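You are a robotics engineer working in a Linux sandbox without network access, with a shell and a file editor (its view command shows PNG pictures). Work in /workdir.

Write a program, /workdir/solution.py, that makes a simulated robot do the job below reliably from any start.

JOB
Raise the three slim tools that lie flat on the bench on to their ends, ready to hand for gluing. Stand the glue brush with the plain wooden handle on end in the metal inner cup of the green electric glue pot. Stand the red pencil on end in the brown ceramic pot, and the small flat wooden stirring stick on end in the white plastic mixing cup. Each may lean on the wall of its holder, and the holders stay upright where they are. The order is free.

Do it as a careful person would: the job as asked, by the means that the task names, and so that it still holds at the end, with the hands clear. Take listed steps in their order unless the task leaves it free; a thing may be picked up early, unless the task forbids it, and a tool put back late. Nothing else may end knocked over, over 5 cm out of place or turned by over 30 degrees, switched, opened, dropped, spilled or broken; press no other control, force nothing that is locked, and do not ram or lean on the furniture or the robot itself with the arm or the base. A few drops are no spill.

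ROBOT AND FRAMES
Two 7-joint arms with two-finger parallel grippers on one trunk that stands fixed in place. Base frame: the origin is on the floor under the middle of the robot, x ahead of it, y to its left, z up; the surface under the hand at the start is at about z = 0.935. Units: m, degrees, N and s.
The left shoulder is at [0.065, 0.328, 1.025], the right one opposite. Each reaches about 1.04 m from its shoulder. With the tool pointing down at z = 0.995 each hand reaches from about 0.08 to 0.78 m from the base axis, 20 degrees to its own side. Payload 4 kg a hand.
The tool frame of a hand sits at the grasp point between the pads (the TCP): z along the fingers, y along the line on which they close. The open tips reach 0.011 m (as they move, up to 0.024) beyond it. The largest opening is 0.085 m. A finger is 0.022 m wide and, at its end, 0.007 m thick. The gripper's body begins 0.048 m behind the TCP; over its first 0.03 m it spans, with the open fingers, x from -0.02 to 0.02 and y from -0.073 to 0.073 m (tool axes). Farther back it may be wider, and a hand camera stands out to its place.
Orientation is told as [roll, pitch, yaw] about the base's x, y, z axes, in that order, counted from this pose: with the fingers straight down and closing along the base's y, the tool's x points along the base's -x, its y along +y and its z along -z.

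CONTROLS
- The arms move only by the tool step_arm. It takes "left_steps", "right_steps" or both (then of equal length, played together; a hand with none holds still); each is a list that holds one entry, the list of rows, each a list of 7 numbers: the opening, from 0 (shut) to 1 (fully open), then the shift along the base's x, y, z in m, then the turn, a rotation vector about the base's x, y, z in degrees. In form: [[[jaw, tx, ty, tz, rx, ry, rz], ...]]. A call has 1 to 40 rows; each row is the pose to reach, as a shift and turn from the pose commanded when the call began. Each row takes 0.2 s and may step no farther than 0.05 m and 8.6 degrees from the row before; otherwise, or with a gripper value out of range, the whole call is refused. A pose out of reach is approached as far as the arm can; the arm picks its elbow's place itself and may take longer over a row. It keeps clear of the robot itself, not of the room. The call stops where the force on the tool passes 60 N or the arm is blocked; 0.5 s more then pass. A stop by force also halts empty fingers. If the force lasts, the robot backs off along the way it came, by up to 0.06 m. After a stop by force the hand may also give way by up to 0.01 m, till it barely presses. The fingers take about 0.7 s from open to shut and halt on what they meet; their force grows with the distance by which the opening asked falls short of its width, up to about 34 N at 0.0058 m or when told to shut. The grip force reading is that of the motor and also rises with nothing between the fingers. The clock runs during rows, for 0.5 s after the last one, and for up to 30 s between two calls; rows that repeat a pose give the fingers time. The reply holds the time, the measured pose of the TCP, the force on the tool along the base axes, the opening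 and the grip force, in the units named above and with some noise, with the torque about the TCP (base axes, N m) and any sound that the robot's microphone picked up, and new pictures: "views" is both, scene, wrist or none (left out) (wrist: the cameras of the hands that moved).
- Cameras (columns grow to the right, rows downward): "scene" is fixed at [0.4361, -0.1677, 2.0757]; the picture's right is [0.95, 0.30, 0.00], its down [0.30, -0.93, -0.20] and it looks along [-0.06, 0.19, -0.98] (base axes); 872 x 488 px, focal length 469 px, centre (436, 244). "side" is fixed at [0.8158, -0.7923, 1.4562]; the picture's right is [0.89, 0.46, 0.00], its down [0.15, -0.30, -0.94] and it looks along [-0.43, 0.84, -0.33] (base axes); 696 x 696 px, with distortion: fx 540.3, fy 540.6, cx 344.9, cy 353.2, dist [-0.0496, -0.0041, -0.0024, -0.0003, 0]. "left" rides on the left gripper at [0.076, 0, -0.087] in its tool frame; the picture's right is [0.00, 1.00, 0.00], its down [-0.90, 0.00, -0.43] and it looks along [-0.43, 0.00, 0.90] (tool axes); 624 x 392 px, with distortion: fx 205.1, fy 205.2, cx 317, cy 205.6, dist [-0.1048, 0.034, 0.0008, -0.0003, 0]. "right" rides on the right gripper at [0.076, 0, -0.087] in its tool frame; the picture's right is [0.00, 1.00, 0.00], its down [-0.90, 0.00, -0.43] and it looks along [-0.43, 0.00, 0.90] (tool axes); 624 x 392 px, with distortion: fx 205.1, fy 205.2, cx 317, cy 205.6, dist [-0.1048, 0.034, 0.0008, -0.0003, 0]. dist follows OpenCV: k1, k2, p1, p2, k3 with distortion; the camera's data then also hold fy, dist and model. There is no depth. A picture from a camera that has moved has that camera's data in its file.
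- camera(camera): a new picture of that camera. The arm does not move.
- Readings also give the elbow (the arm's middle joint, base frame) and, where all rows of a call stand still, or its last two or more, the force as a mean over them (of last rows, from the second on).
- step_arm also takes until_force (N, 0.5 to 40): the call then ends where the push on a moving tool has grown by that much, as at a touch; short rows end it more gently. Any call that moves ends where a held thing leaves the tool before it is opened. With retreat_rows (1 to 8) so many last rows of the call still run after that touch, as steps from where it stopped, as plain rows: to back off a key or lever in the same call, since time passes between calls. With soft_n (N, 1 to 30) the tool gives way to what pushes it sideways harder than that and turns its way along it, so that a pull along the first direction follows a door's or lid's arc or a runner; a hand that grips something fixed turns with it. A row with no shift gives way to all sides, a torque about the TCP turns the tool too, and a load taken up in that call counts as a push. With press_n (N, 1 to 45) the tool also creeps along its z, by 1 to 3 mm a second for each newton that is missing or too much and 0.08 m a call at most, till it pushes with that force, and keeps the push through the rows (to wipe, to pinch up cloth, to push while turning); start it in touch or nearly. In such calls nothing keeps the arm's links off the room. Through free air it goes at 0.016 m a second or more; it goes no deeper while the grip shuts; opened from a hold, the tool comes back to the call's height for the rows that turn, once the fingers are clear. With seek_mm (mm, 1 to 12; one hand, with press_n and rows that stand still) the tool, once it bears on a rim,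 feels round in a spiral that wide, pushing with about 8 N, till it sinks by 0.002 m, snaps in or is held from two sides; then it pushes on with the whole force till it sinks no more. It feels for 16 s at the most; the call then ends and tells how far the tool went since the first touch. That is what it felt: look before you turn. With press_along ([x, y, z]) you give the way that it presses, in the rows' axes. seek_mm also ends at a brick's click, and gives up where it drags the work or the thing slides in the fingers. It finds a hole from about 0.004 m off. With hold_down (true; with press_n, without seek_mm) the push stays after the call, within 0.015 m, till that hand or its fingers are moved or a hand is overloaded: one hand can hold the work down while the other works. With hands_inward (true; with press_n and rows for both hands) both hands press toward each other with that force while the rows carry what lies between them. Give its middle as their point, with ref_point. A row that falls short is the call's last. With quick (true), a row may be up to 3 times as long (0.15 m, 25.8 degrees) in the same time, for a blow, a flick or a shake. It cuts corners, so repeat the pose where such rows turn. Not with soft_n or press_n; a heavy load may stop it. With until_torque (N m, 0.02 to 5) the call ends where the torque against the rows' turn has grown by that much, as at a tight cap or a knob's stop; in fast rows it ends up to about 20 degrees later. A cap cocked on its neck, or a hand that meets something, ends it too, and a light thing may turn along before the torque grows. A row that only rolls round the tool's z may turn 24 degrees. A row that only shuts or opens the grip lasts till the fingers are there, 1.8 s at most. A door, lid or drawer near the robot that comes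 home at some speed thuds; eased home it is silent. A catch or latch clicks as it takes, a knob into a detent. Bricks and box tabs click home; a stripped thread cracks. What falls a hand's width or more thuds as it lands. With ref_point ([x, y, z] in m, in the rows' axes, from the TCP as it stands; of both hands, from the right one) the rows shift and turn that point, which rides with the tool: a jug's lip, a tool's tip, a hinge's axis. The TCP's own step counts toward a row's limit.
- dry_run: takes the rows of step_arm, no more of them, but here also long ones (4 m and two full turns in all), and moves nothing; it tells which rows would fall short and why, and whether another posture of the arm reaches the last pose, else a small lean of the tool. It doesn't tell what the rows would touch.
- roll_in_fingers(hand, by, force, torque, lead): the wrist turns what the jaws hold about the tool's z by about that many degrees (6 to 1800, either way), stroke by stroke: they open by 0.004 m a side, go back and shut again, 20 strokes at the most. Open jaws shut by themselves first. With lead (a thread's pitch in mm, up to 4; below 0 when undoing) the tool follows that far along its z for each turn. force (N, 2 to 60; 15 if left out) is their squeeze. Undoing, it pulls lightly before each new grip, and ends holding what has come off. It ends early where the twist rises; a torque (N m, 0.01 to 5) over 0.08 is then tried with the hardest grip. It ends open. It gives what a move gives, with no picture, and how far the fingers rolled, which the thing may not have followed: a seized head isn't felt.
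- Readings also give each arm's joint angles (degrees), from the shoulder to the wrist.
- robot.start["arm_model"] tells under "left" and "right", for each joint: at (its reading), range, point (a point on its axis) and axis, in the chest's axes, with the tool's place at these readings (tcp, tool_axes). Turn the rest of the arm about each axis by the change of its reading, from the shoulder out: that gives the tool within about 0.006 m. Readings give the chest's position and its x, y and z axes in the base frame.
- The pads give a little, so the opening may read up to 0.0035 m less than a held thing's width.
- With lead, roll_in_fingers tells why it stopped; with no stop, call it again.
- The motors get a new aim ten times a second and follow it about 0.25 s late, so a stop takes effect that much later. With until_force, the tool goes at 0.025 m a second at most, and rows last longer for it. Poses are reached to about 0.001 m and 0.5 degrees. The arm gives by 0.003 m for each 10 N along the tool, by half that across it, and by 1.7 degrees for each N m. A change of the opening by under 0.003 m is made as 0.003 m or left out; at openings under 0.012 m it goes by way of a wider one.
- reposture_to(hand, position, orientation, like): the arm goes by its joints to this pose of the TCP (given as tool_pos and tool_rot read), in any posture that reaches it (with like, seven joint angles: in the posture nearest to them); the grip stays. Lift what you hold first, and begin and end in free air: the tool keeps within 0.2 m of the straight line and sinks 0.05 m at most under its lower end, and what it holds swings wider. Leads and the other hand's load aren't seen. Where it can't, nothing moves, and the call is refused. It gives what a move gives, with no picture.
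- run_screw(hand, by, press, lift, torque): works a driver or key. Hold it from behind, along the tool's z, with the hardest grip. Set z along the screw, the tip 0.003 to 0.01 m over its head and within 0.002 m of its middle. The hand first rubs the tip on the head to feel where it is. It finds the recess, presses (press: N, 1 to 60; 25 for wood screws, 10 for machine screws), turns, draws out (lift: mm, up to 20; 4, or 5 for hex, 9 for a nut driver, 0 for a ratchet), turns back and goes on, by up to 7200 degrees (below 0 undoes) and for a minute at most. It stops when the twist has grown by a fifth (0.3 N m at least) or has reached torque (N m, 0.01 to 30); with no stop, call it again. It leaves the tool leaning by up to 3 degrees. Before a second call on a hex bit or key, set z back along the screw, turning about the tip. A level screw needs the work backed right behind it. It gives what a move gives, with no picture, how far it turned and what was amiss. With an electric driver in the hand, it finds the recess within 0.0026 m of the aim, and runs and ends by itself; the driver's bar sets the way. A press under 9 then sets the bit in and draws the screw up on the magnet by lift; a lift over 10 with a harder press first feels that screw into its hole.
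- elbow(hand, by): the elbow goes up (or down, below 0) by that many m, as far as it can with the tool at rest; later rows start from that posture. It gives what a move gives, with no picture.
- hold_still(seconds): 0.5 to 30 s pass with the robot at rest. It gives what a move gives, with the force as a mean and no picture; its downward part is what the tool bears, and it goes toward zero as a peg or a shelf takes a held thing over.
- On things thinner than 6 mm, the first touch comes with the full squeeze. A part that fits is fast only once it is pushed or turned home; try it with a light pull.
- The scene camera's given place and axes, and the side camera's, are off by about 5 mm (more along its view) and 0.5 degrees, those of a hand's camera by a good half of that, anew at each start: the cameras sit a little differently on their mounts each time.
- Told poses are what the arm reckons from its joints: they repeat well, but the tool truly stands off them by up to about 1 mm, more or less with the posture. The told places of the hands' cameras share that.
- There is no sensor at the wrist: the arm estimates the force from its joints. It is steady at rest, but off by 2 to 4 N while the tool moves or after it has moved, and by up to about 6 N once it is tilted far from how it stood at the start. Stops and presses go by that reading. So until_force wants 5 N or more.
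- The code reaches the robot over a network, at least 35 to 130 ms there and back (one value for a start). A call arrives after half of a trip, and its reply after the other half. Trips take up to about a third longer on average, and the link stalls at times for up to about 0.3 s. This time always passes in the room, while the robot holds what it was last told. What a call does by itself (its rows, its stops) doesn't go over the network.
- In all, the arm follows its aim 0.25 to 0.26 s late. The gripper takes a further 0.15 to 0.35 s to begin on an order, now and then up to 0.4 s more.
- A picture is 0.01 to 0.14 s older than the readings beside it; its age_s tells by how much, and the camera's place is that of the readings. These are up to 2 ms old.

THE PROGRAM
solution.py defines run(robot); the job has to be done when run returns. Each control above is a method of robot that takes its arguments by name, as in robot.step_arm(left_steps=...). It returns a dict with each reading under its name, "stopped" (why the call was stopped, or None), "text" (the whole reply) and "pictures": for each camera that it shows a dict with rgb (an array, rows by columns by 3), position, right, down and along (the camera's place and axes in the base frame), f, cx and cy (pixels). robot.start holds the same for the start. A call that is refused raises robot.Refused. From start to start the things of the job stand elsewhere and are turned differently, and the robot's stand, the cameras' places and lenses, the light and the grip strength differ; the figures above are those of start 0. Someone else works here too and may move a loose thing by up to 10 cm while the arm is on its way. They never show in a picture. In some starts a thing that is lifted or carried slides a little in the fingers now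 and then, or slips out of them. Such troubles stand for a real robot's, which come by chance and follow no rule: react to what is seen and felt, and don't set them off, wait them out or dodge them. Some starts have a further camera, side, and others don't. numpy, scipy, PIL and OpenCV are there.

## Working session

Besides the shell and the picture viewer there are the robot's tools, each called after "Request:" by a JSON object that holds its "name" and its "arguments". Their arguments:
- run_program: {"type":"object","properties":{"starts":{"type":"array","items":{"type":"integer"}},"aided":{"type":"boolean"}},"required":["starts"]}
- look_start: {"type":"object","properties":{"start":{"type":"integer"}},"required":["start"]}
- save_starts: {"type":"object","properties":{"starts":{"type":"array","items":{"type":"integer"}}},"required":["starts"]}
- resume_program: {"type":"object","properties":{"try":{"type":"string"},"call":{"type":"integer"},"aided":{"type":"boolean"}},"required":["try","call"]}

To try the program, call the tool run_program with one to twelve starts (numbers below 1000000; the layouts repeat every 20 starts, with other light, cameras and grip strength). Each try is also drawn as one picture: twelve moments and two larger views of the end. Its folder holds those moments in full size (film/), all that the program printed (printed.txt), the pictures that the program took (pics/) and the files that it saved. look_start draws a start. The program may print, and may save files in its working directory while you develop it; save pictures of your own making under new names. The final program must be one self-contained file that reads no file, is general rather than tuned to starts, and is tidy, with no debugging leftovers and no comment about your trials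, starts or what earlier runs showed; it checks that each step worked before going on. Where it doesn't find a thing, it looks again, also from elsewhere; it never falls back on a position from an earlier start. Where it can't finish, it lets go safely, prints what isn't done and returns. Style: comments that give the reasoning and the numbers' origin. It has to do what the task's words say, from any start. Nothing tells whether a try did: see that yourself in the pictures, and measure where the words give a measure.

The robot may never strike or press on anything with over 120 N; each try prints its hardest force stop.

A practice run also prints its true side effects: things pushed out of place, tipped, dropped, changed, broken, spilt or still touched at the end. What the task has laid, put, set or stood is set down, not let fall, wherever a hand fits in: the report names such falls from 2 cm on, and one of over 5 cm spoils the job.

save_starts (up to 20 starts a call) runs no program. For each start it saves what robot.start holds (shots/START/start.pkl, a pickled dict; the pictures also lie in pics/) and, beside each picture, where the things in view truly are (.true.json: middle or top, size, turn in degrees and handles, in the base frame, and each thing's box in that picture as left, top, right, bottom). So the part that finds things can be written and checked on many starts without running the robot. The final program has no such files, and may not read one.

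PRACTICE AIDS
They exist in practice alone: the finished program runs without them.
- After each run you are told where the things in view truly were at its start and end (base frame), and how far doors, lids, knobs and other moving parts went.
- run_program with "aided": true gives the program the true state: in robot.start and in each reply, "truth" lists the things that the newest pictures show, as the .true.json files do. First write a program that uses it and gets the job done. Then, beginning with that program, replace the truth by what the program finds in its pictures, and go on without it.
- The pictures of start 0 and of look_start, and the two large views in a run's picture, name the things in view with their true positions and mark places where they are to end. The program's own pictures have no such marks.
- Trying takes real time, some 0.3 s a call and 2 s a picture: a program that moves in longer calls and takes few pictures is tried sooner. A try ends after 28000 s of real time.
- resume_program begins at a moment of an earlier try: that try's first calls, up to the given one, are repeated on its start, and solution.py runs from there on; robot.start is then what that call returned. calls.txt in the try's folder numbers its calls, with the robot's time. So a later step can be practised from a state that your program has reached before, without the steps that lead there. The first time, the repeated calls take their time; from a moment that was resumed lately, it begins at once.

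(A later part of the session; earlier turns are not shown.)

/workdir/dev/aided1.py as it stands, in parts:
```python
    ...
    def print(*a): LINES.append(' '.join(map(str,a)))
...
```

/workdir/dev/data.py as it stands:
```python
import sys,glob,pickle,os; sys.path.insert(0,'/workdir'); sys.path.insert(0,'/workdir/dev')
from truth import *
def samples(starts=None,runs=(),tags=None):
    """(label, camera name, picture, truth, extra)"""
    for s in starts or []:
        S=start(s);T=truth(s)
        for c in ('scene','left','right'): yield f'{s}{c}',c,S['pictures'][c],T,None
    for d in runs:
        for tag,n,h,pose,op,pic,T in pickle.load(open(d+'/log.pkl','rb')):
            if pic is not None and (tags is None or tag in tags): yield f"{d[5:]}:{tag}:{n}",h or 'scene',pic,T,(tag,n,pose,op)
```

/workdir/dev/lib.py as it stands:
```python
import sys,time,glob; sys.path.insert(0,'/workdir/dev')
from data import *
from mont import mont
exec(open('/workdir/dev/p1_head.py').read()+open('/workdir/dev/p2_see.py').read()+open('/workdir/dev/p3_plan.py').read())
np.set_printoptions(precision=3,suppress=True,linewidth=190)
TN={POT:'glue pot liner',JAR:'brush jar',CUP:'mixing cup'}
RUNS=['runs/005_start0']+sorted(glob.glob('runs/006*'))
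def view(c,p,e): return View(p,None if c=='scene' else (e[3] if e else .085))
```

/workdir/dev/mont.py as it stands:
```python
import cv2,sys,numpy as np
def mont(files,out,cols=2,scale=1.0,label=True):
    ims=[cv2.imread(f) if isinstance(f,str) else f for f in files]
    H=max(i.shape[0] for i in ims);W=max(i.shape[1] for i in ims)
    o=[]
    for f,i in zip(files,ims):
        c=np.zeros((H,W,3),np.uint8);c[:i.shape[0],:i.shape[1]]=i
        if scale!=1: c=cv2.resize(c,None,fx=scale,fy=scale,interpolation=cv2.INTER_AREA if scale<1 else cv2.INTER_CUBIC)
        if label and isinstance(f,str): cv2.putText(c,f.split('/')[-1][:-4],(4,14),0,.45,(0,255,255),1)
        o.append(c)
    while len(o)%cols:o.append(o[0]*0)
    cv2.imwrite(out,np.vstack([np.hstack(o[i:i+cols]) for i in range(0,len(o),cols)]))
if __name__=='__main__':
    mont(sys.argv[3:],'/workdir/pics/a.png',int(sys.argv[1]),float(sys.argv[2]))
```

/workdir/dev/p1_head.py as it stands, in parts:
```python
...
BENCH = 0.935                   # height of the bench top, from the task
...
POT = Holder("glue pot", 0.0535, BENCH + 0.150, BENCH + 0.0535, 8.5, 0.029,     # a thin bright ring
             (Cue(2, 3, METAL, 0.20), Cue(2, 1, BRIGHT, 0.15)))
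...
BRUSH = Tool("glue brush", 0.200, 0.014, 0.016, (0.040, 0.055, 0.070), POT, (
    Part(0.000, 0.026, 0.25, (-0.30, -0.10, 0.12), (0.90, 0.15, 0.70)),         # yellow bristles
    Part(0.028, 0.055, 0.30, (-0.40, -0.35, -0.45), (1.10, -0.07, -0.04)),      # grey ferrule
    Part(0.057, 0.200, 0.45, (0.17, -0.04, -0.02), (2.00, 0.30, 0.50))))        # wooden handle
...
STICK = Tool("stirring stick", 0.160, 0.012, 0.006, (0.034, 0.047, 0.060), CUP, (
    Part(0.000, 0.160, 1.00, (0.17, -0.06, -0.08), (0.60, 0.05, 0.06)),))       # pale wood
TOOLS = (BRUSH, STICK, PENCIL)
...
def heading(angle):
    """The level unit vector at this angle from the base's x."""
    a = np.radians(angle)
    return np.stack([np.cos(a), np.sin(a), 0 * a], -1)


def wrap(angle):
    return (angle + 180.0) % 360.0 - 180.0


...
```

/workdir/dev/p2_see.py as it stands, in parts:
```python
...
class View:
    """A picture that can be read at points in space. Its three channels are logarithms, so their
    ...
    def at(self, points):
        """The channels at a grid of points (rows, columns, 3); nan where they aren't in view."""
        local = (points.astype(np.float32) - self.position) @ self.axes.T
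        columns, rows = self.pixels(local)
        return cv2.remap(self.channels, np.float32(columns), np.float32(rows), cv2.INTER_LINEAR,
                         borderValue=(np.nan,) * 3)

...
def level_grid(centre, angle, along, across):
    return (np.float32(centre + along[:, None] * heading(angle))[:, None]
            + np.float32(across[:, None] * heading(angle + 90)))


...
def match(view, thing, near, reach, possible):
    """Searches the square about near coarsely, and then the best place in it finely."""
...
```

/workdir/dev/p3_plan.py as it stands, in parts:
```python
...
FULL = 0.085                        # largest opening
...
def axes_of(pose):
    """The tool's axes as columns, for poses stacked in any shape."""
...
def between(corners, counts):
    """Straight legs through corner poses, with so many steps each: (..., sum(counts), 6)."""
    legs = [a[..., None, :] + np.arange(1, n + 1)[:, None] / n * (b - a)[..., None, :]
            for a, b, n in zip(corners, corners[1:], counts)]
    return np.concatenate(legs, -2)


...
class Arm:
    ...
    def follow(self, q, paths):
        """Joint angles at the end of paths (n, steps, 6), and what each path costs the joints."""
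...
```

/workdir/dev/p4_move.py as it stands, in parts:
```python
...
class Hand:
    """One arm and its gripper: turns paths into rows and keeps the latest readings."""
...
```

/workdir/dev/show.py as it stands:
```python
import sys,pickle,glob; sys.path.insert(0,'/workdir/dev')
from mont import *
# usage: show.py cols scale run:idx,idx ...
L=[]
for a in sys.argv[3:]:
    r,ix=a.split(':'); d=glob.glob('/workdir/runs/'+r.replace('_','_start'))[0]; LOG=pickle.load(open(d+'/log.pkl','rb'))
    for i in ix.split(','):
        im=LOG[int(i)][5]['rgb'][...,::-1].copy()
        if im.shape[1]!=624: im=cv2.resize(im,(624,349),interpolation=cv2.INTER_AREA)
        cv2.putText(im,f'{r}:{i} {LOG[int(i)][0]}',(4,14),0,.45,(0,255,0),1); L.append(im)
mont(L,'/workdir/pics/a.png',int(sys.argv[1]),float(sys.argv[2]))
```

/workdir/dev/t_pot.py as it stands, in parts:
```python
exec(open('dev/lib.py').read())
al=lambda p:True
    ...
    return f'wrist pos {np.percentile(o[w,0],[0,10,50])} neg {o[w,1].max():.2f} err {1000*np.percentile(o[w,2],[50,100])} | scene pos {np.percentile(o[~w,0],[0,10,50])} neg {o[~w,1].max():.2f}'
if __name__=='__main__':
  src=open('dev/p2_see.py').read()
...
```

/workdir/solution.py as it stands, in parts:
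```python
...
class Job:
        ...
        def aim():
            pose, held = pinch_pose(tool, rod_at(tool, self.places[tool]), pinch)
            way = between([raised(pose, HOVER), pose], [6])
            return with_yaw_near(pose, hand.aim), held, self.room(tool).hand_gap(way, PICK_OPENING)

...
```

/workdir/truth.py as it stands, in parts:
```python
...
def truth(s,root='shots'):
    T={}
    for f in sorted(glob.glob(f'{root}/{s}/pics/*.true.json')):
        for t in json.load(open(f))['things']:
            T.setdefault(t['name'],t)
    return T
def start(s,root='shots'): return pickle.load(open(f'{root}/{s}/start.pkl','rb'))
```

View /workdir/start0/pics/000_side.png

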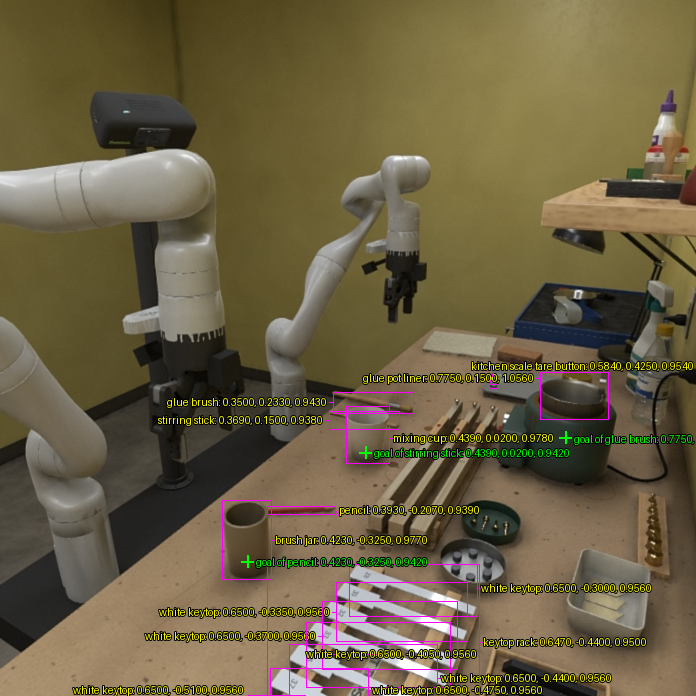

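```bash
cd /workdir && cat runs/008_start17/calls.txt | sed -n 30,62p | cut -c1-220; sed -n 36,50p runs/008_start17/lines.txt | cut -c1-200; echo; sed -n 30,62p runs/008_start16/calls.txt | cut -c1-200; python3 - <<'E'
import pickle
S=pickle.load(open('shots/0/start.pkl','rb'))
print(S.keys()); print(S['arm_model']['right']); print(S['arm_model'].keys())
E
```

```text
30 75.5 s camera
31 81.6 s step_arm
32 81.7 s camera
33 93.9 s reposture_to
34 98.3 s step_arm
35 98.4 s camera
36 100.5 s step_arm
37 100.7 s camera
38 103.0 s step_arm
39 105.3 s step_arm
40 107.4 s step_arm
41 110.9 s step_arm
42 112.2 s step_arm
43 117.0 s step_arm
44 120.2 s step_arm
45 122.2 s step_arm
46 124.2 s step_arm
47 131.6 s step_arm
48 131.8 s camera
49 141.6 s step_arm
50 141.8 s camera
51 143.9 s step_arm
52 144.1 s camera
53 146.3 s step_arm
54 148.6 s step_arm
55 150.6 s step_arm
56 151.1 s step_arm
57 152.3 s step_arm
58 154.6 s step_arm
59 155.8 s step_arm
60 162.0 s step_arm
61 162.1 s camera
62 170.8 s step_arm
  81.6    match 11 survey/overview/find mixing cup 0.97 [0.354 0.01 ] err 13
  81.6    match 11 survey/overview/find brown pot 1.00 [ 0.39  -0.137] err 13
  81.6    match 11 survey/overview/find stirring stick 0.90 [ 0.292  0.144 40.168] err 16
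  81.6    match 11 survey/overview/find pencil 0.78 [ 0.247 -0.355 84.053] err 14
  81.6 !!REFUSED reposture_to fetch/hover it found no way there; nothing moved
  98.3  plan stirring stick right (True, 30, 0.034) [-78.0, -9.0, -144.0, 103.0, 11.0, 43.0, -33.0]
  98.3    match 12 fetch/scan/find mixing cup 1.00 [0.365 0.006] err 3
  98.3    match 12 fetch/scan/find stirring stick 0.89 [ 0.304  0.135 40.142] err 2
 100.5    match 13 fetch/find stirring stick 0.89 [ 0.305  0.134 40.109] err 2
 107.4  fetched
 110.9 !!SHORT stand/bring [  0.301   0.056   1.134 -69.1   -12.2     0.   ] [  0.322   0.021   1.185 340.109 -42.      0.   ] [-102.7  -28.1 -148.9   57.2   -3.4  104.    61.7]
 110.9 !!PRINT The stirring stick: the right hand didn't arrive (out of reach).
 124.2 == stirring stick
 131.6    match 14 survey/overview/find glue pot 0.70 [0.717 0.156] err 10
 131.6    match 14 survey/overview/find mixing cup 0.96 [0.354 0.01 ] err 14

30 78.1 s step_arm
31 78.2 s camera
32 80.5 s step_arm
33 80.6 s camera
34 82.5 s step_arm
35 85.0 s step_arm
36 85.1 s camera
37 93.3 s step_arm
38 93.4 s camera
39 95.8 s step_arm
40 95.9 s camera
41 98.2 s step_arm
42 100.2 s step_arm
43 102.2 s step_arm
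44 108.3 s step_arm
45 108.4 s camera
46 111.5 s step_arm
47 112.7 s step_arm
48 121.3 s step_arm
49 123.0 s step_arm
50 126.2 s step_arm
51 128.4 s step_arm
52 130.4 s step_arm
53 136.6 s step_arm
54 136.8 s camera
55 145.6 s step_arm
56 145.8 s camera
57 148.1 s step_arm
58 148.2 s camera
59 150.7 s step_arm
60 152.9 s step_arm
61 154.9 s step_arm
62 160.9 s step_arm
dict_keys(['stopped', 'text', 'clock', 'left_tool_pos', 'left_tool_rot', 'left_ft_force', 'left_ft_torque', 'left_opening', 'left_gripper_force', 'left_joint angles', 'left_elbow', 'right_tool_pos', 'right_tool_rot', 'right_ft_force', 'right_ft_torque', 'right_opening', 'right_gripper_force', 'right_joint angles', 'right_elbow', 'chest position', 'chest axes', 'pictures', 'arm_model'])
{'at': [104.58, -28.02, 69.87, 92.85, 26.38, 96.74, 146.22], 'range': [[-175.0, 175.0], [-126.0, 126.0], [-175.0, 175.0], [2.0, 145.0], [-175.0, 175.0], [-117.0, 117.0], [-175.0, 175.0]], 'point': [[0.06, -0.33, -0.1284], [0.0652, -0.3286, 0.0], [0.0963, -0.4227, 0.1857], [0.1177, -0.5138, 0.3742], [0.2863, -0.3941, 0.4016], [0.3736, -0.3355, 0.414], [0.3735, -0.3353, 0.2466]], 'axis': [[0.0, 0.0, 1.0], [-0.9678, -0.2517, 0.0], [-0.1183, 0.4547, -0.8828], [-0.5417, 0.7156, 0.4411], [-0.8253, -0.5523, -0.1176], [-0.5561, 0.8311, -0.0002], [-0.0002, 0.0, 1.0]], 'slides': [False, False, False, False, False, False, False], 'tcp': [0.3736, -0.3353, 0.1045], 'tool_axes': [[-1.0, 0.0, -0.0002], [0.0, 1.0, 0.0], [0.0002, 0.0, -1.0]]}
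dict_keys(['left', 'right'])
```

```bash
cd /workdir && cat > dev/x_dry.py <<'E'
def run(robot):
    import time
    np.set_printoptions(precision=3,suppress=True,linewidth=200)
    h=Hand(robot,'right'); h.jaw=0
    h.aim[3]=h.aim[3]%360
    print(h.aim,h.joints)
    goal=np.array([0.322,0.021,1.185,340.109,-42,0.])
    def rows(part):
        turns = Rotation.from_matrix(axes_of(part) @ axes_of(h.aim).T).as_rotvec(degrees=True)
        return np.c_[np.full(len(part), h.jaw / FULL), part[:, :3] - h.aim[:3], turns].tolist()
    for n in (4,20):
        P=between([h.aim,goal],[n])
        r=robot.dry_run(right_steps=[rows(P)]); print(n,{k:v for k,v in r.items() if k not in('pictures','truth')})
    P=between([h.aim,goal],[22])
    r=robot.step_arm(right_steps=[rows(P)],views='scene'); print(r['text'])
    q,c=h.arm.follow(h.joints[None],P[None]); print(q,c)
    robot.camera(camera='side') if 'side' in robot.start['pictures'] else 0
E
cat dev/p1_head.py dev/p2_see.py dev/p3_plan.py dev/p4_move.py dev/x_dry.py > solution.py
```

```text
(no output)
```

Request:
{"name": "resume_program", "arguments": {"try": "008_start17", "call": 40}}

```text
start 17: the program ran to its end; ended at 109 s after 3 calls; force stops 0; side effects: stir stick is still touched; picture: runs/011_start17/film.png
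truly, at the start (base frame, m): glue brush middle [0.3, 0.233, 0.943], turned -90.0 degrees; glue pot liner middle [0.725, 0.15, 1.056], turned -90.0 degrees; stirring stick middle [0.304, 0.133, 0.938], turned 40.0 degrees; mixing cup middle [0.366, 0.003, 0.978], turned -44.0 degrees; pencil middle [0.26, -0.361, 0.939], turned -96.0 degrees; brush jar middle [0.401, -0.142, 0.977], turned -57.0 degrees; kitchen scale tare button middle [0.534, 0.425, 0.954], slid to -0.0 (shut 0.0, open 0.002); white keytop middle [0.6, -0.335, 0.956], turned -90.0 degrees; white keytop middle [0.6, -0.37, 0.956], turned -90.0 degrees; white keytop middle [0.6, -0.3, 0.956], turned -90.0 degrees; white keytop middle [0.6, -0.405, 0.956], turned -90.0 degrees; white keytop middle [0.6, -0.44, 0.956], turned -90.0 degrees; white keytop middle [0.6, -0.475, 0.956], turned -90.0 degrees; keytop rack middle [0.597, -0.44, 0.95], turned -90.0 degrees; white keytop middle [0.6, -0.51, 0.956], turned -90.0 degrees; white keytop middle [0.6, -0.545, 0.956], turned -90.0 degrees
truly, at the end (base frame, m): glue brush middle [0.704, 0.113, 1.088], turned 81.0 degrees; glue pot liner middle [0.725, 0.15, 1.056], turned -90.0 degrees; stirring stick middle [0.295, 0.071, 1.088], turned 111.0 degrees; mixing cup middle [0.366, 0.003, 0.978], turned -44.0 degrees; pencil middle [0.26, -0.361, 0.939], turned -96.0 degrees; brush jar middle [0.401, -0.142, 0.977], turned -57.0 degrees; loose bare key middle [0.505, 0.027, 0.973], turned -90.0 degrees; loose bare key middle [0.538, 0.027, 0.973], turned -90.0 degrees; key cradle middle [0.538, 0.015, 0.951], turned -90.0 degrees; loose bare key middle [0.571, 0.027, 0.973], turned -90.0 degrees; kitchen scale tare button middle [0.534, 0.425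, 0.954], slid to -0.0 (shut 0.0, open 0.002); glue pot switch middle [0.614, 0.133, 0.982], turned to -14.0 degrees (shut -14.0, open 14.0); jacket thermometer needle middle [0.613, 0.18, 0.983], turned to 0.0 degrees (shut 0.0, open 270.0); polishing rag middle [0.362, 0.745, 0.938], its own corners [[0.251, 0.832, 0.938], [0.278, 0.635, 0.941], [0.473, 0.661, 0.939], [0.449, 0.855, 0.938]], 100% lying open; spare capstan middle [0.627, -0.089, 0.944], turned -90.0 degrees; kitchen scale middle [0.62, 0.48, 0.944], turned -90.0 degrees
truly, parts that move: kitchen scale tare button slides from 0 (shut) to 2 (open) mm: -0 at the start, -0 to -0 on the way, -0 at the end; glue pot switch turns from -14 (shut) to 14 (open) degrees: -14 at the start, -14 to -14 on the way, -14 at the end; ink pad lid turns from 0 (shut) to 165 (open) degrees: -0 at the start, -0 to -0 on the way, -0 at the end; jacket thermometer needle turns from 0 (shut) to 270 (open) degrees: 0 at the start, 0 to 0 on the way, 0 at the end
[  0.27    0.104   1.062 220.1    29.9     0.   ] [ -79.1   -9.3 -145.   102.8   11.7   43.3  -34.1]
4 {'stopped': None, 'text': 'right hand would fall short: row 3, 4 (row 3: the arm would meet the other arm; short by 0.027 m and 24.0 degrees; another posture of the arm reaches the last pose)', 'right hand would fall short': 'row 3, 4 (row 3: the arm would meet the other arm; short by 0.027 m and 24.0 degrees; another posture of the arm reaches the last pose)'}
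20 {'stopped': None, 'text': 'right hand would fall short: row 13, 14, 15, 16, 17, 18, 19, 20 (row 13: the arm would meet the other arm; short by 0.009 m and 8.0 degrees; another posture of the arm reaches the last pose)', 'right hand would fall short': 'row 13, 14, 15, 16, 17, 18, 19, 20 (row 13: the arm would meet the other arm; short by 0.009 m and 8.0 degrees; another posture of the arm reaches the last pose)'}
clock: 108.6
left_tool_pos: [0.2899, 0.4595, 1.1906]
left_tool_rot: [-0.2, 0.2, 80.1]
left_ft_force: [0.5, 1.7, -2.2]
left_ft_torque: [-0.25, -0.03, 0.11]
left_opening: 0.04
left_gripper_force: 0.1
left_joint angles: [55.5, 26.1, 129.3, 87.1, 158.7, -109.0, -10.4]
left_elbow: [0.1808, 0.1832, 1.4001]
right_tool_pos: [0.3006, 0.0554, 1.1349]
right_tool_rot: [0.1, -12.6, -68.9]
right_ft_force: [1.5, 0.3, 1.5]
right_ft_torque: [-0.2, 0.31, -0.21]
right_opening: 0.0119
right_gripper_force: 21.5
right_joint angles: [-102.4, -28.2, -148.5, 57.0, -3.2, 104.2, 62.0]
right_elbow: [0.0861, -0.129, 1.394]
right hand out of reach, approached as far as the arm can: row 14 (row 14: the arm would meet the other arm; short by 0.007 m and 6.0 degrees)
right joints allow a turn about the tool's z of: [10.0, -60.0]
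chest position: [-0.0001, 0.0, 1.0247]
chest axes: [[1.0, 0.0, 0.0], [0.0, 1.0, 0.0], [0.0, 0.0, 1.0]]
[[ -89.931  -16.169 -162.532   76.848   37.124   90.26    86.277]] [0.973]
```

```bash
cd /workdir && sed -n 54,95p runs/008_start17/lines.txt | cut -c1-200; tail -2 runs/008_start17/lines.txt; python3 - <<'E'
import pickle
L=pickle.load(open('runs/008_start17/log.pkl','rb'))
for i in (11,16,17,18,19,20,21,22,30,len(L)-1): print(i,L[i][0],L[i][6]['stirring stick'])
E
python3 dev/show.py 2 1 008_17:17,18,19,20
```

```text
 141.6  plan stirring stick right (True, 30, 0.034) [-76.0, -10.0, -143.0, 102.0, 12.0, 44.0, -36.0]
 141.6    match 15 fetch/scan/find mixing cup 1.00 [0.365 0.006] err 3
 141.6    match 15 fetch/scan/find stirring stick 0.86 [ 0.304  0.136 40.084] err 3
 143.9    match 16 fetch/find stirring stick 0.88 [ 0.305  0.134 39.762] err 2
 150.6  fetched
 151.1 !!STOP stand/bring stopped in row 1 (right hand): the held thing left the tool; the commanded pose is now the measured one
 151.1 !!PRINT The stirring stick: the right hand didn't arrive (stopped in row 1 (right hand): the held thing left the tool; the commanded pose is now the measured one).
 155.8 == stirring stick
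 162.0    match 17 survey/overview/find glue pot 0.72 [0.717 0.156] err 10
 162.0    match 17 survey/overview/find mixing cup 0.97 [0.354 0.01 ] err 14
 162.0    match 17 survey/overview/find brown pot 1.00 [ 0.39  -0.137] err 13
 162.0    match 17 survey/overview/find stirring stick 0.79 [ 0.248  0.145 33.386] err 13
 162.0    match 17 survey/overview/find pencil 0.65 [ 0.247 -0.355 84.311] err 14
 162.0 !!REFUSED reposture_to fetch/hover it found no way there; nothing moved
 170.8  plan stirring stick right (True, 30, 0.034) [-70.0, -12.0, -148.0, 100.0, 20.0, 50.0, -56.0]
 170.8    match 18 fetch/scan/find mixing cup 1.00 [0.365 0.006] err 3
 170.8    match 18 fetch/scan/find stirring stick 0.72 [ 0.265  0.143 30.504] err 9
 173.1    match 19 fetch/find stirring stick 0.66 [ 0.274  0.149 31.095] err 19
 177.6    match 20 fetch/scan/find mixing cup 1.00 [0.365 0.006] err 3
 177.6    match 20 fetch/scan/find stirring stick 0.72 [ 0.274  0.146 34.112] err 17
 180.6  plan stirring stick right (True, 30, 0.034) [-74.0, -12.0, -148.0, 100.0, 18.0, 49.0, -50.0]
 180.6    match 21 fetch/scan/find mixing cup 1.00 [0.365 0.006] err 3
 180.6    match 21 fetch/scan/find stirring stick 0.76 [ 0.268  0.142 33.515] err 10
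 182.8    match 22 fetch/find stirring stick 0.62 [ 0.276  0.15  30.895] err 21
 187.3    match 23 fetch/scan/find mixing cup 1.00 [0.365 0.006] err 3
 187.3    match 23 fetch/scan/find stirring stick 0.74 [ 0.274  0.146 34.203] err 18
 190.5  plan stirring stick right (True, 30, 0.034) [-74.0, -12.0, -148.0, 100.0, 17.0, 48.0, -50.0]
 190.5    match 24 fetch/scan/find mixing cup 1.00 [0.365 0.006] err 3
 190.5    match 24 fetch/scan/find stirring stick 0.72 [ 0.274  0.146 33.788] err 18
 192.8    match 25 fetch/find stirring stick 0.60 [ 0.277  0.15  30.62 ] err 23
 197.3    match 26 fetch/scan/find mixing cup 1.00 [0.365 0.006] err 3
 197.3    match 26 fetch/scan/find stirring stick 0.72 [ 0.274  0.149 30.528] err 19
 200.1  plan stirring stick right (True, 30, 0.034) [-73.0, -14.0, -146.0, 98.0, 17.0, 50.0, -54.0]
 200.1    match 27 fetch/scan/find mixing cup 1.00 [0.365 0.006] err 3
 200.1    match 27 fetch/scan/find stirring stick 0.73 [ 0.272  0.148 30.567] err 17
 202.5    match 28 fetch/find stirring stick 0.65 [ 0.272  0.143 33.55 ] err 14
 206.7    match 29 fetch/scan/find mixing cup 1.00 [0.365 0.006] err 3
 206.7    match 29 fetch/scan/find stirring stick 0.69 [ 0.275  0.147 33.975] err 19
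 206.7 !!PRINT The stirring stick: it can't be gripped.
 209.4 == stirring stick
 216.2    match 30 survey/overview/find glue pot 0.72 [0.717 0.156] err 10
 216.2    match 30 survey/overview/find mixing cup 0.97 [0.354 0.01 ] err 14
 416.7 !!PRINT Not done: the stirring stick does not stand in the mixing cup.
 416.7 END cpu 40 [('glue brush', 11), ('stirring stick', 0), ('pencil', 96)]
11 survey/overview {'name': 'stirring stick', 'centre': [0.304, 0.133, 0.938], 'size': [0.16, 0.012, 0.006], 'yaw': 40.0, 'tilt': 0, 'foot_top_z': [0.935, 0.941]}
16 fetch {'name': 'stirring stick', 'centre': [0.304, 0.133, 0.938], 'size': [0.16, 0.012, 0.006], 'yaw': 40.0, 'tilt': 0, 'foot_top_z': [0.935, 0.941]}
17 survey/overview {'name': 'stirring stick', 'centre': [0.259, 0.137, 0.938], 'size': [0.16, 0.012, 0.006], 'yaw': 32.0, 'tilt': 0, 'foot_top_z': [0.935, 0.941]}
18 fetch {'name': 'stirring stick', 'centre': [0.259, 0.137, 0.938], 'size': [0.16, 0.012, 0.006], 'yaw': 32.0, 'tilt': 0, 'foot_top_z': [0.935, 0.941]}
19 fetch {'name': 'stirring stick', 'centre': [0.259, 0.137, 0.938], 'size': [0.16, 0.012, 0.006], 'yaw': 32.0, 'tilt': 0, 'foot_top_z': [0.935, 0.941]}
20 fetch {'name': 'stirring stick', 'centre': [0.259, 0.137, 0.938], 'size': [0.16, 0.012, 0.006], 'yaw': 32.0, 'tilt': 0, 'foot_top_z': [0.935, 0.941]}
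21 fetch {'name': 'stirring stick', 'centre': [0.259, 0.137, 0.938], 'size': [0.16, 0.012, 0.006], 'yaw': 32.0, 'tilt': 0, 'foot_top_z': [0.935, 0.941]}
22 fetch {'name': 'stirring stick', 'centre': [0.259, 0.137, 0.938], 'size': [0.16, 0.012, 0.006], 'yaw': 32.0, 'tilt': 0, 'foot_top_z': [0.935, 0.941]}
30 survey/overview {'name': 'stirring stick', 'centre': [0.259, 0.137, 0.938], 'size': [0.16, 0.012, 0.006], 'yaw': 32.0, 'tilt': 0, 'foot_top_z': [0.935, 0.941]}
75  {'name': 'stirring stick', 'centre': [0.259, 0.137, 0.938], 'size': [0.16, 0.012, 0.006], 'yaw': 32.0, 'tilt': 0, 'foot_top_z': [0.935, 0.941]}
```

View /workdir/pics/a.png

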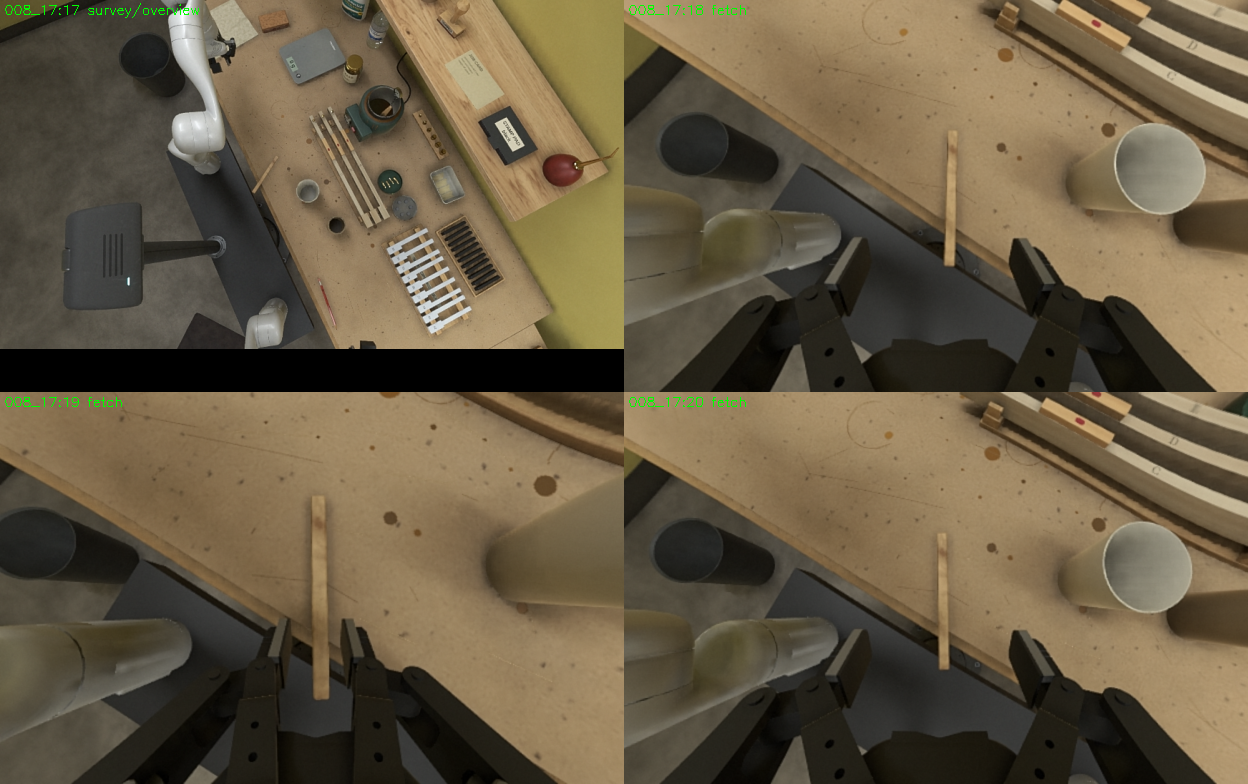

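```bash
cd /workdir && cat > dev/t_rod.py <<'E'
exec(open('dev/lib.py').read())
from multiprocessing import Pool
import os
def load(pattern='runs/0[0-9][0-9]_start*',shots=range(20)):
    D=[];seen=set()
    for d in sorted(glob.glob(pattern)):
        if not os.path.exists(d+'/matches.pkl') or not os.path.exists(d+'/log.pkl'): continue
        for i,(tag,n,h,pose,op,pic,T) in enumerate(pickle.load(open(d+'/log.pkl','rb'))):
            if not tag.startswith('fetch') and not tag.startswith('survey/overview'): continue
            for t in TOOLS:
                x=T.get(t.name)
                if not x or x['centre'][2]>.95 or (h and t.name!=n) or (not h and i==0): continue
                key=(d,t.name,tuple(x['centre']),h,h and round(pose[2],2))
                if key in seen: continue
                seen.add(key); D.append((f'{d[5:8]}_{d[14:]}:{i}',h,pic,op,t,T))
    for s in shots:
        S=start(s);T=truth(s)
        for t in TOOLS:
            if t.name in T: D.append((f'shot{s}',None,S['pictures']['scene'],None,t,T))
    return D
def job(k):
    l,h,pic,op,t,T=D[k]; v=View(pic,op if h else None); x=T[t.name]; cen=np.array(x['centre'])
    yaw=x['yaw']+90 if t is BRUSH else x['yaw']; a=heading(yaw)
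    back=T[TN[POT]]['centre'][0]-.235 if TN[POT] in T else .54
    def poss(p):
        ok=(p[...,0]>.14)&(p[...,0]<back+.01*(t is not STICK)-.005)
        b=T.get('glue brush')
        if t is STICK and b and b['centre'][2]<.95:
            off=p-b['centre'][:2]; ba=heading(b['yaw']+90)[:2]; ok&=np.linalg.norm(off-np.clip(off@ba,-.1,.1)[...,None]*ba,axis=-1)>(.013 if h else .028)
        return ok
    t0=time.time(); s,pl=match(v,t,cen[:2]+[.01,.005],.13,poss); dt=time.time()-t0
    d=np.array([*pl[:2],cen[2]])-cen
    def neg(p):
        off=p-cen[:2]; return poss(p)&(np.linalg.norm(off-np.clip(off@a[:2],-.12,.12)[...,None]*a[:2],axis=-1)>(.015 if h else .03))
    f,fp=match(v,t,cen[:2] if h else (.36,-.04),.15 if h else .46,neg)
    return (t.name,'wrist' if h else 'scene'),(l,float(s),abs(d@heading(yaw+90)),abs(d@a),abs(wrap(2*(pl[2]-yaw)))/2,float(f),fp,dt)
def report():
    cv2.setNumThreads(1); res={}
    with Pool(2) as P:
        for k,r in P.map(job,range(len(D))): res.setdefault(k,[]).append(r)
    for k,R in sorted(res.items()):
        G=np.array([r[1:6] for r in R])
        print(k,len(R),'score',np.percentile(G[:,0],[0,10,50]),'side',1000*np.percentile(G[:,1],[50,100]),'along',1000*np.percentile(G[:,2],[50,90,100]),'ang',np.percentile(G[:,3],[50,100]),'neg',np.percentile(G[:,4],[50,90,100]))
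        print('   weak',[(r[0],round(r[1],2)) for r in sorted(R,key=lambda r:r[1])][:4],'along',[(r[0],round(1000*float(r[3]))) for r in sorted(R,key=lambda r:-r[3])][:3])
        print('   neg',[(r[0],round(r[5],2),r[6].round(2).tolist()) for r in sorted(R,key=lambda r:-r[5])][:3])
if __name__=='__main__':
    D=load(); print(len(D)); report()
E
time python3 dev/t_rod.py
```

```text
173
('glue brush', 'scene') 26 score [0.829 0.892 0.926] side [ 6.343 17.963] along [ 7.336 13.011 15.043] ang [0.437 1.338] neg [0.452 0.571 0.633]
   weak [('shot1', 0.83), ('shot8', 0.88), ('shot13', 0.89), ('shot5', 0.89)] along [('shot2', 15), ('shot15', 14), ('shot13', 13)]
   neg [('shot2', 0.63, [0.4399999976158142, 0.20000000298023224, 269.82000732421875]), ('shot6', 0.59, [0.5400000214576721, 0.11999999731779099, 271.3999938964844]), ('shot16', 0.58, [0.23000000417232513, -0.05999999865889549, 3.6500000953674316])]
('glue brush', 'wrist') 25 score [0.527 0.853 0.893] side [2.228 3.008] along [3.015 4.652 5.029] ang [0.318 0.613] neg [0.386 0.483 0.497]
   weak [('008_17:4', 0.53), ('008_6:5', 0.85), ('008_13:53', 0.85), ('008_15:5', 0.85)] along [('008_16:4', 5), ('008_16:5', 5), ('008_6:4', 5)]
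   neg [('008_15:4', 0.5, [0.30000001192092896, 0.25, 171.2100067138672]), ('008_13:52', 0.49, [0.36000001430511475, 0.25999999046325684, 169.13999938964844]), ('008_16:4', 0.48, [0.25999999046325684, 0.2199999988079071, 190.4499969482422])]
('pencil', 'scene') 29 score [0.512 0.774 0.998] side [ 4.586 20.498] along [ 6.52  13.504 28.716] ang [0.339 2.949] neg [0.342 0.362 0.37 ]
   weak [('shot17', 0.51), ('shot10', 0.71), ('shot12', 0.73), ('008_12:9', 0.79)] along [('shot7', 29), ('shot2', 15), ('shot12', 15)]
   neg [('008_15:9', 0.37, [0.14000000059604645, -0.38999998569488525, 136.5]), ('shot9', 0.37, [0.3799999952316284, 0.4000000059604645, 242.64999389648438]), ('008_17:11', 0.37, [0.25999999046325684, -0.5799999833106995, 40.29999923706055])]
('pencil', 'wrist') 18 score [0.767 0.876 0.954] side [2.415 6.651] along [ 1.851  6.587 12.371] ang [0.353 1.736] neg [0.361 0.445 0.459]
   weak [('008_17:70', 0.77), ('008_14:20', 0.86), ('008_11:15', 0.88), ('008_14:19', 0.89)] along [('008_17:71', 12), ('008_14:37', 10), ('008_16:41', 5)]
   neg [('008_14:37', 0.46, [0.25999999046325684, -0.28999999165534973, 197.82000732421875]), ('008_14:20', 0.45, [0.2800000011920929, -0.2800000011920929, 197.5500030517578]), ('008_14:36', 0.44, [0.25, -0.28999999165534973, 197.10000610351562])]
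('stirring stick', 'scene') 39 score [0.791 0.857 0.89 ] side [ 6.929 15.821] along [ 2.849 11.397 16.93 ] ang [0.773 2.809] neg [0.343 0.717 0.778]
   weak [('008_17:17', 0.79), ('008_13:106', 0.81), ('008_13:83', 0.84), ('008_13:70', 0.84)] along [('008_6:9', 17), ('shot6', 17), ('shot15', 16)]
   neg [('shot1', 0.78, [0.2199999988079071, 0.11999999731779099, 90.0]), ('008_16:28', 0.77, [0.17000000178813934, -0.4699999988079071, 89.0]), ('008_16:16', 0.73, [0.17000000178813934, -0.4699999988079071, 89.0])]
('stirring stick', 'wrist') 36 score [0.66  0.708 0.81 ] side [0.807 3.387] along [ 1.774 14.809 25.871] ang [0.554 2.562] neg [0.306 0.364 0.46 ]
   weak [('008_17:19', 0.66), ('008_16:11', 0.67), ('008_13:100', 0.69), ('008_13:85', 0.71)] along [('008_16:11', 26), ('008_14:11', 25), ('008_16:37', 18)]
   neg [('008_17:19', 0.46, [0.14000000059604645, 0.20999999344348907, 136.63999938964844]), ('008_15:11', 0.4, [0.46000000834465027, 0.20999999344348907, 27.540000915527344]), ('008_6:11', 0.37, [0.3100000023841858, -0.05000000074505806, 67.0])]
real	1m29.065s
user	2m29.316s
sys	0m8.202s
```

```bash
cd /workdir && python3 dev/show.py 3 0.8 008_16:11,37 008_14:11,20,37 008_17:4,70,71 008_13:100
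```

```text
(no output)
```

View /workdir/pics/a.png

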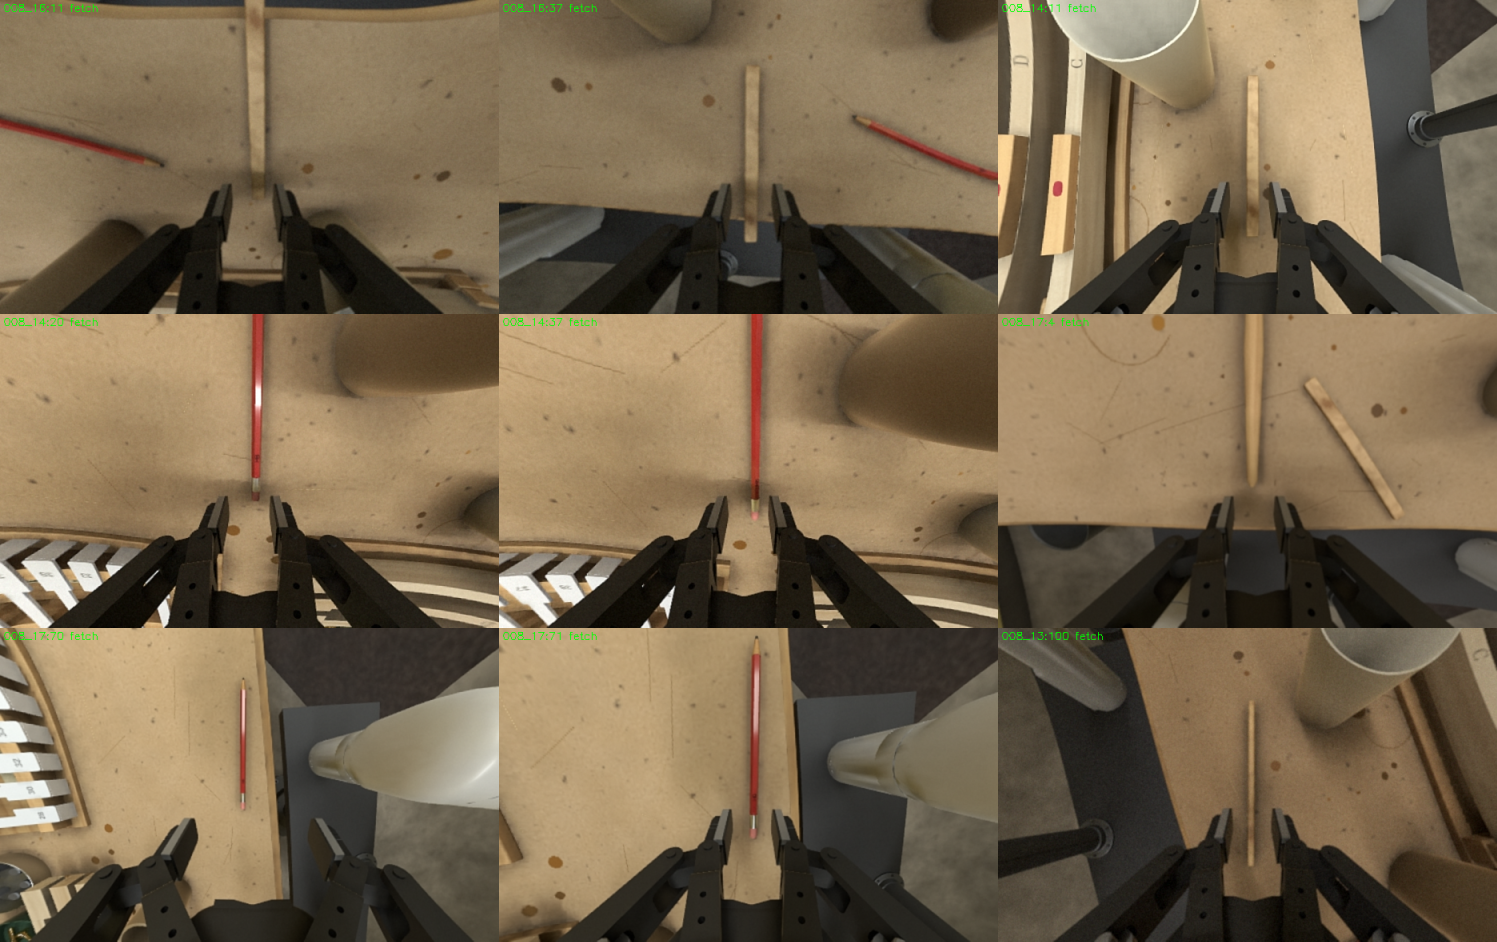

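```bash
cd /workdir && cat > dev/t_prof.py <<'E'
exec(open('dev/lib.py').read())
L=[]
for a in sys.argv[1:]:
    r,ix=a.split(':'); d=glob.glob('/workdir/runs/'+r.replace('_','_start'))[0]; LOG=pickle.load(open(d+'/log.pkl','rb'))
    for i in ix.split(','):
        tag,n,h,pose,op,pic,T=LOG[int(i)]; t=[t for t in TOOLS if t.name==n][0]; v=View(pic,op if h else None); x=T[n]
        s,p=match(v,t,x['centre'][:2],.02,lambda p:True)
        along=np.arange(-.11,.11,.005); across=np.arange(-20,21)*.0007
        c=np.array([*p[:2],BENCH+.7*t.thick]); ax=heading(p[2]); c+=ax*((np.array(x['centre'])-c)@ax)
        flat=v.at(level_grid(c,p[2],along,across)); fl=round((t.width/2+.003)/.0007)
        m=np.nanmean(flat[:,16:25],1); l=flat[:,20-fl]; rr=flat[:,20+fl]
        print(a,i,n,round(s,2))
        f=lambda z:' '.join('  .' if np.isnan(q) else f'{100*q:3.0f}' for q in z)
        print('pos',' '.join(f'{1000*q:3.0f}'[-3:] for q in along))
        for k in range(3): print('L'+str(k),'',f((m-l)[:,k])); print('R'+str(k),'',f((m-rr)[:,k]))
E
python3 dev/t_prof.py 008_14:11,20 008_16:11 008_17:18,70 2>/dev/null
```

```text
008_14:11,20 11 stirring stick 0.77
pos 110 105 100 -95 -90 -85 -80 -75 -70 -65 -60 -55 -50 -45 -40 -35 -30 -25 -20 -15 -10  -5   0   5  10  15  20  25  30  35  40  45  50  55  60  65  70  75  80  85  90  95 100 105
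L0    4   2   3   3   5  -1   7  23  37  31  36  40  40  37  35  33  37  47  40  43  45  46  47  47  46  52  43  36  26  30  30  21   4 -13   8  32  41  42  25  12  17  19  18  18
R0   -1  -1   5   2   1 -10  -2  10  22  19  22  25  26  23  18  20  20  29  22  25  30  25  23  21  19  20  20  18  16  23  27  14  -8 -30 -14  -3  -0  13  -2 -12  -5  -2  -5  -2
L1   -0   1   0   0  -0   0   1   3  -0   1   0  -0  -1   0   1   1  -0  -1   1  -0  -1  -0  -2  -1  -1  -1   0   2   3   3   2   5   7  13   7   3   2   0   2  -1  -0  -1  -1  -1
R1   -1   1  -0  -0  -0   0   1   4   2   3   2   2   1   2   2   2   2   1   1   0  -2   0  -1   1   0  -0  -0   1   3   2   3   4   6  14   8   6   5   2   3   1   1   0   1   1
L2   -0   0   0   0  -1  -2   0   3   3   4   4   3   2   3   4   4   6   4   4   3   4   4   4   3   5   5   6   6   5   5   7   5  10  19  15   6   2   2   3  -3  -5  -4  -5  -6
R2    1  -1  -2  -0  -1   1  -1   5   4   5   3   3   2   3   4   5   6   3   4   5   5   5   5   5   6   7   6   6   7   5   4   7  12  22  17  12  10   8  13   3   2   1   1   0
008_14:11,20 20 pencil 0.86
pos 110 105 100 -95 -90 -85 -80 -75 -70 -65 -60 -55 -50 -45 -40 -35 -30 -25 -20 -15 -10  -5   0   5  10  15  20  25  30  35  40  45  50  55  60  65  70  75  80  85  90  95 100 105
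L0    .   .   .   .   .   .   .   .   .   .   .   .   . -43 -43 -43 -45 -44 -39 -36 -27  -5  -2   0 -29 -40 -40 -47 -46 -47 -47 -61 -54 -51 -53  14  30  14 -18 -20   5  -9   2   4
R0    .   .   .   .   .   .   .   .   .   .   .   .   .   6   1   2  -7  -7 -11   2   7  18  13  19 -12 -26 -34 -28 -30 -34 -36 -62 -42 -50 -48  15  23   3 -29 -25   3  -3   3   6
L1    .   .   .   .   .   .   .   .   .   .   .   .   .  52  53  54  57  57  52  50  41  22  20  18  48  59  64  67  68  69  74  70  77  81  80  -9  -8  -1  28  17  -0   1  -1  -2
R1    .   .   .   .   .   .   .   .   .   .   .   .   .  48  50  52  54  54  52  50  38  18  20  17  47  59  63  66  65  67  74  71  74  80  81 -11  -9  -2  29  20  -0  -1  -1  -2
L2    .   .   .   .   .   .   .   .   .   .   .   .   .  -5  -5  -7  -8  -7  -7 -11 -11 -16 -16 -14 -12 -10 -12  -8 -10  -8  -9  -8  -6  -8  -5  -8  -4   1 -10  -2  -3   1   0  -1
R2    .   .   .   .   .   .   .   .   .   .   .   .   .  -1  -2  -4  -5  -4  -7  -8  -8 -11 -12 -14 -11 -11  -9  -9  -9  -7 -11  -8  -6  -4  -6  -9  -2   7  -6  -3   1   1  -0  -1
008_16:11 11 stirring stick 0.67
pos 110 105 100 -95 -90 -85 -80 -75 -70 -65 -60 -55 -50 -45 -40 -35 -30 -25 -20 -15 -10  -5   0   5  10  15  20  25  30  35  40  45  50  55  60  65  70  75  80  85  90  95 100 105
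L0    .   .   .   .   .   .   .   .   .  81  28 -10  19  30  32  34  29  35  39  44  40  36  45  41  42  49  45  43  38  29  19  22  32   4   5   5   8  13   7   3   2   5   2  -3
R0    .   .   .   .   .   .   .   .   .  85   9   9  29  35  41  40  34  41  41  43  38  36  43  35  36  42  31  34  35  29  26  24  32  -4   0 -11  -0   6  -3  10   5   2   3   6
L1    .   .   .   .   .   .   .   .   .  12   2  14   5   1  -1  -0   1  -1  -1  -2  -0   1  -1  -1  -2  -4  -2  -2   0  -1   1  -0  -5  -1   0   1  -2   0   1  -3  -0  -1   1  -1
R1    .   .   .   .   .   .   .   .   .  18   3  12   5   0   0  -1   0  -1  -2  -3  -2   1  -0  -0   1  -1   2   2   1   1   2  -0  -0   5   6   6   7   4   7   1   2  -0  -1  -2
L2    .   .   .   .   .   .   .   .   .  28  -1   7   5   4   3   3   4   4   5   4   1   3   3   1   3   4   3   2   1   1   2   1   3  10   9  10   3   1   5  -4  -0  -2  -0   1
R2    .   .   .   .   .   .   .   .   .  30  -2  10   5   5   4   3   5   4   4   4   3   4   3   5   6   6   4   5   6   7   5   8   8  15  20  26  15  11  13  -1   1   3   2   3
008_17:18,70 18 stirring stick 0.72
pos 110 105 100 -95 -90 -85 -80 -75 -70 -65 -60 -55 -50 -45 -40 -35 -30 -25 -20 -15 -10  -5   0   5  10  15  20  25  30  35  40  45  50  55  60  65  70  75  80  85  90  95 100 105
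L0   -6  -4  -3  -3  -4   1  15  47  45  44  61  49  42  41  54  29  19  22  31  32  36  34  32  31  30  31  27  23  17  21  24  20  12 -12 -13  10   9   9  14  -2  -2  -2  -2  -2
R0    3   4   6   4   4   2  -3  74  85 150 163 170 110  93  80  40  46  50  35  32  39  35  32  36  33  34  32  34  26  29  30  28  17  -6  -3  21  22  16  16  -3   0   2   2   2
L1   -0  -0   2  -1   1  -3  -1   0   2   3  -2   2  -4  -4  -5  -1   1   0  -1  -2  -2  -2  -1  -0  -1  -1  -1   1   1   0   1   2   3   9   9   2   3   2   0   1  -0  -0  -0   1
R1    0   3   1  -0  -0  -2   5  20  16   0   8   7  16  14   6  -1   0  -0  -1  -0  -2  -1  -1  -1  -1  -1  -1  -1   0  -0  -0   1   2   9   8   2   1   1   1   0  -0  -0  -1  -0
L2    1   1  -2   2   1  -0  -4  -3   2   5  -6   4  -4  -4  -5   2   4   3  -0   3   1   2   2   3   3   2   3   4   5   4   4   4   5   9   9   6   6   7   4   0  -0   0   1   1
R2   -0   1  -0  -2  -2  -0   8  31  31   3  -9   0  23  26  11   3   2   3   5   6   4   4   4   3   3   3   4   3   6   4   3   3   7  10   9   7   5   7   4   0   0  -0   1  -1
008_17:18,70 70 pencil 0.68
pos 110 105 100 -95 -90 -85 -80 -75 -70 -65 -60 -55 -50 -45 -40 -35 -30 -25 -20 -15 -10  -5   0   5  10  15  20  25  30  35  40  45  50  55  60  65  70  75  80  85  90  95 100 105
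L0    0   0   1   2  -1  -6   2   2  -3  -1 -49 -54 -54 -70 -50 -46 -46 -50 -47 -42 -40 -37 -34 -32 -30 -20   0   7   9  11  11  12  11  12  13  13  14   4   0   3  -0   3   1  -0
R0   -1   0  -0  -4  -5 -10  -0   1  -1  -0 -50 -53 -55 -67 -50 -46 -51 -51 -49 -46 -40 -38 -38 -37 -33 -21  -9   2   2   1   3   3   3   0   1  -0  -3  -3  -2  -6  -4   3  -2  -1
L1    1  -0  -0  -0  -0  12  24   9  -8  -6  64  81  76  75  73  71  72  74  71  67  64  58  56  55  50  40  25  16  15  14  14  13  13  12  10  10   8   5   4   2  -0  -1  -0   0
R1    1  -1  -0   0   0  12  23  10  -8  -6  64  80  77  75  74  73  73  75  72  69  65  60  59  58  53  43  29  20  20  19  19  18  18  18  18  17  18   8   5   3  -1  -0   1   1
L2    0   1   0   0   0  -6 -12 -12  -6  -4  -2  -6  -3  -3  -4  -5  -4  -3  -3  -3  -4  -3  -5  -5  -5  -8 -12 -10 -10 -10 -10 -10  -9  -9 -10  -8  -7   2   9   3  -1  -0  -0  -0
R2    0   1   1   2   1  -5 -13 -12  -6  -5  -1  -6  -4  -4  -5  -6  -4  -4  -4  -5  -7  -6  -6  -7  -8 -11 -12 -13 -13 -13 -14 -12 -13 -12 -12 -12 -10   1   7   4   0  -1   1   1
```

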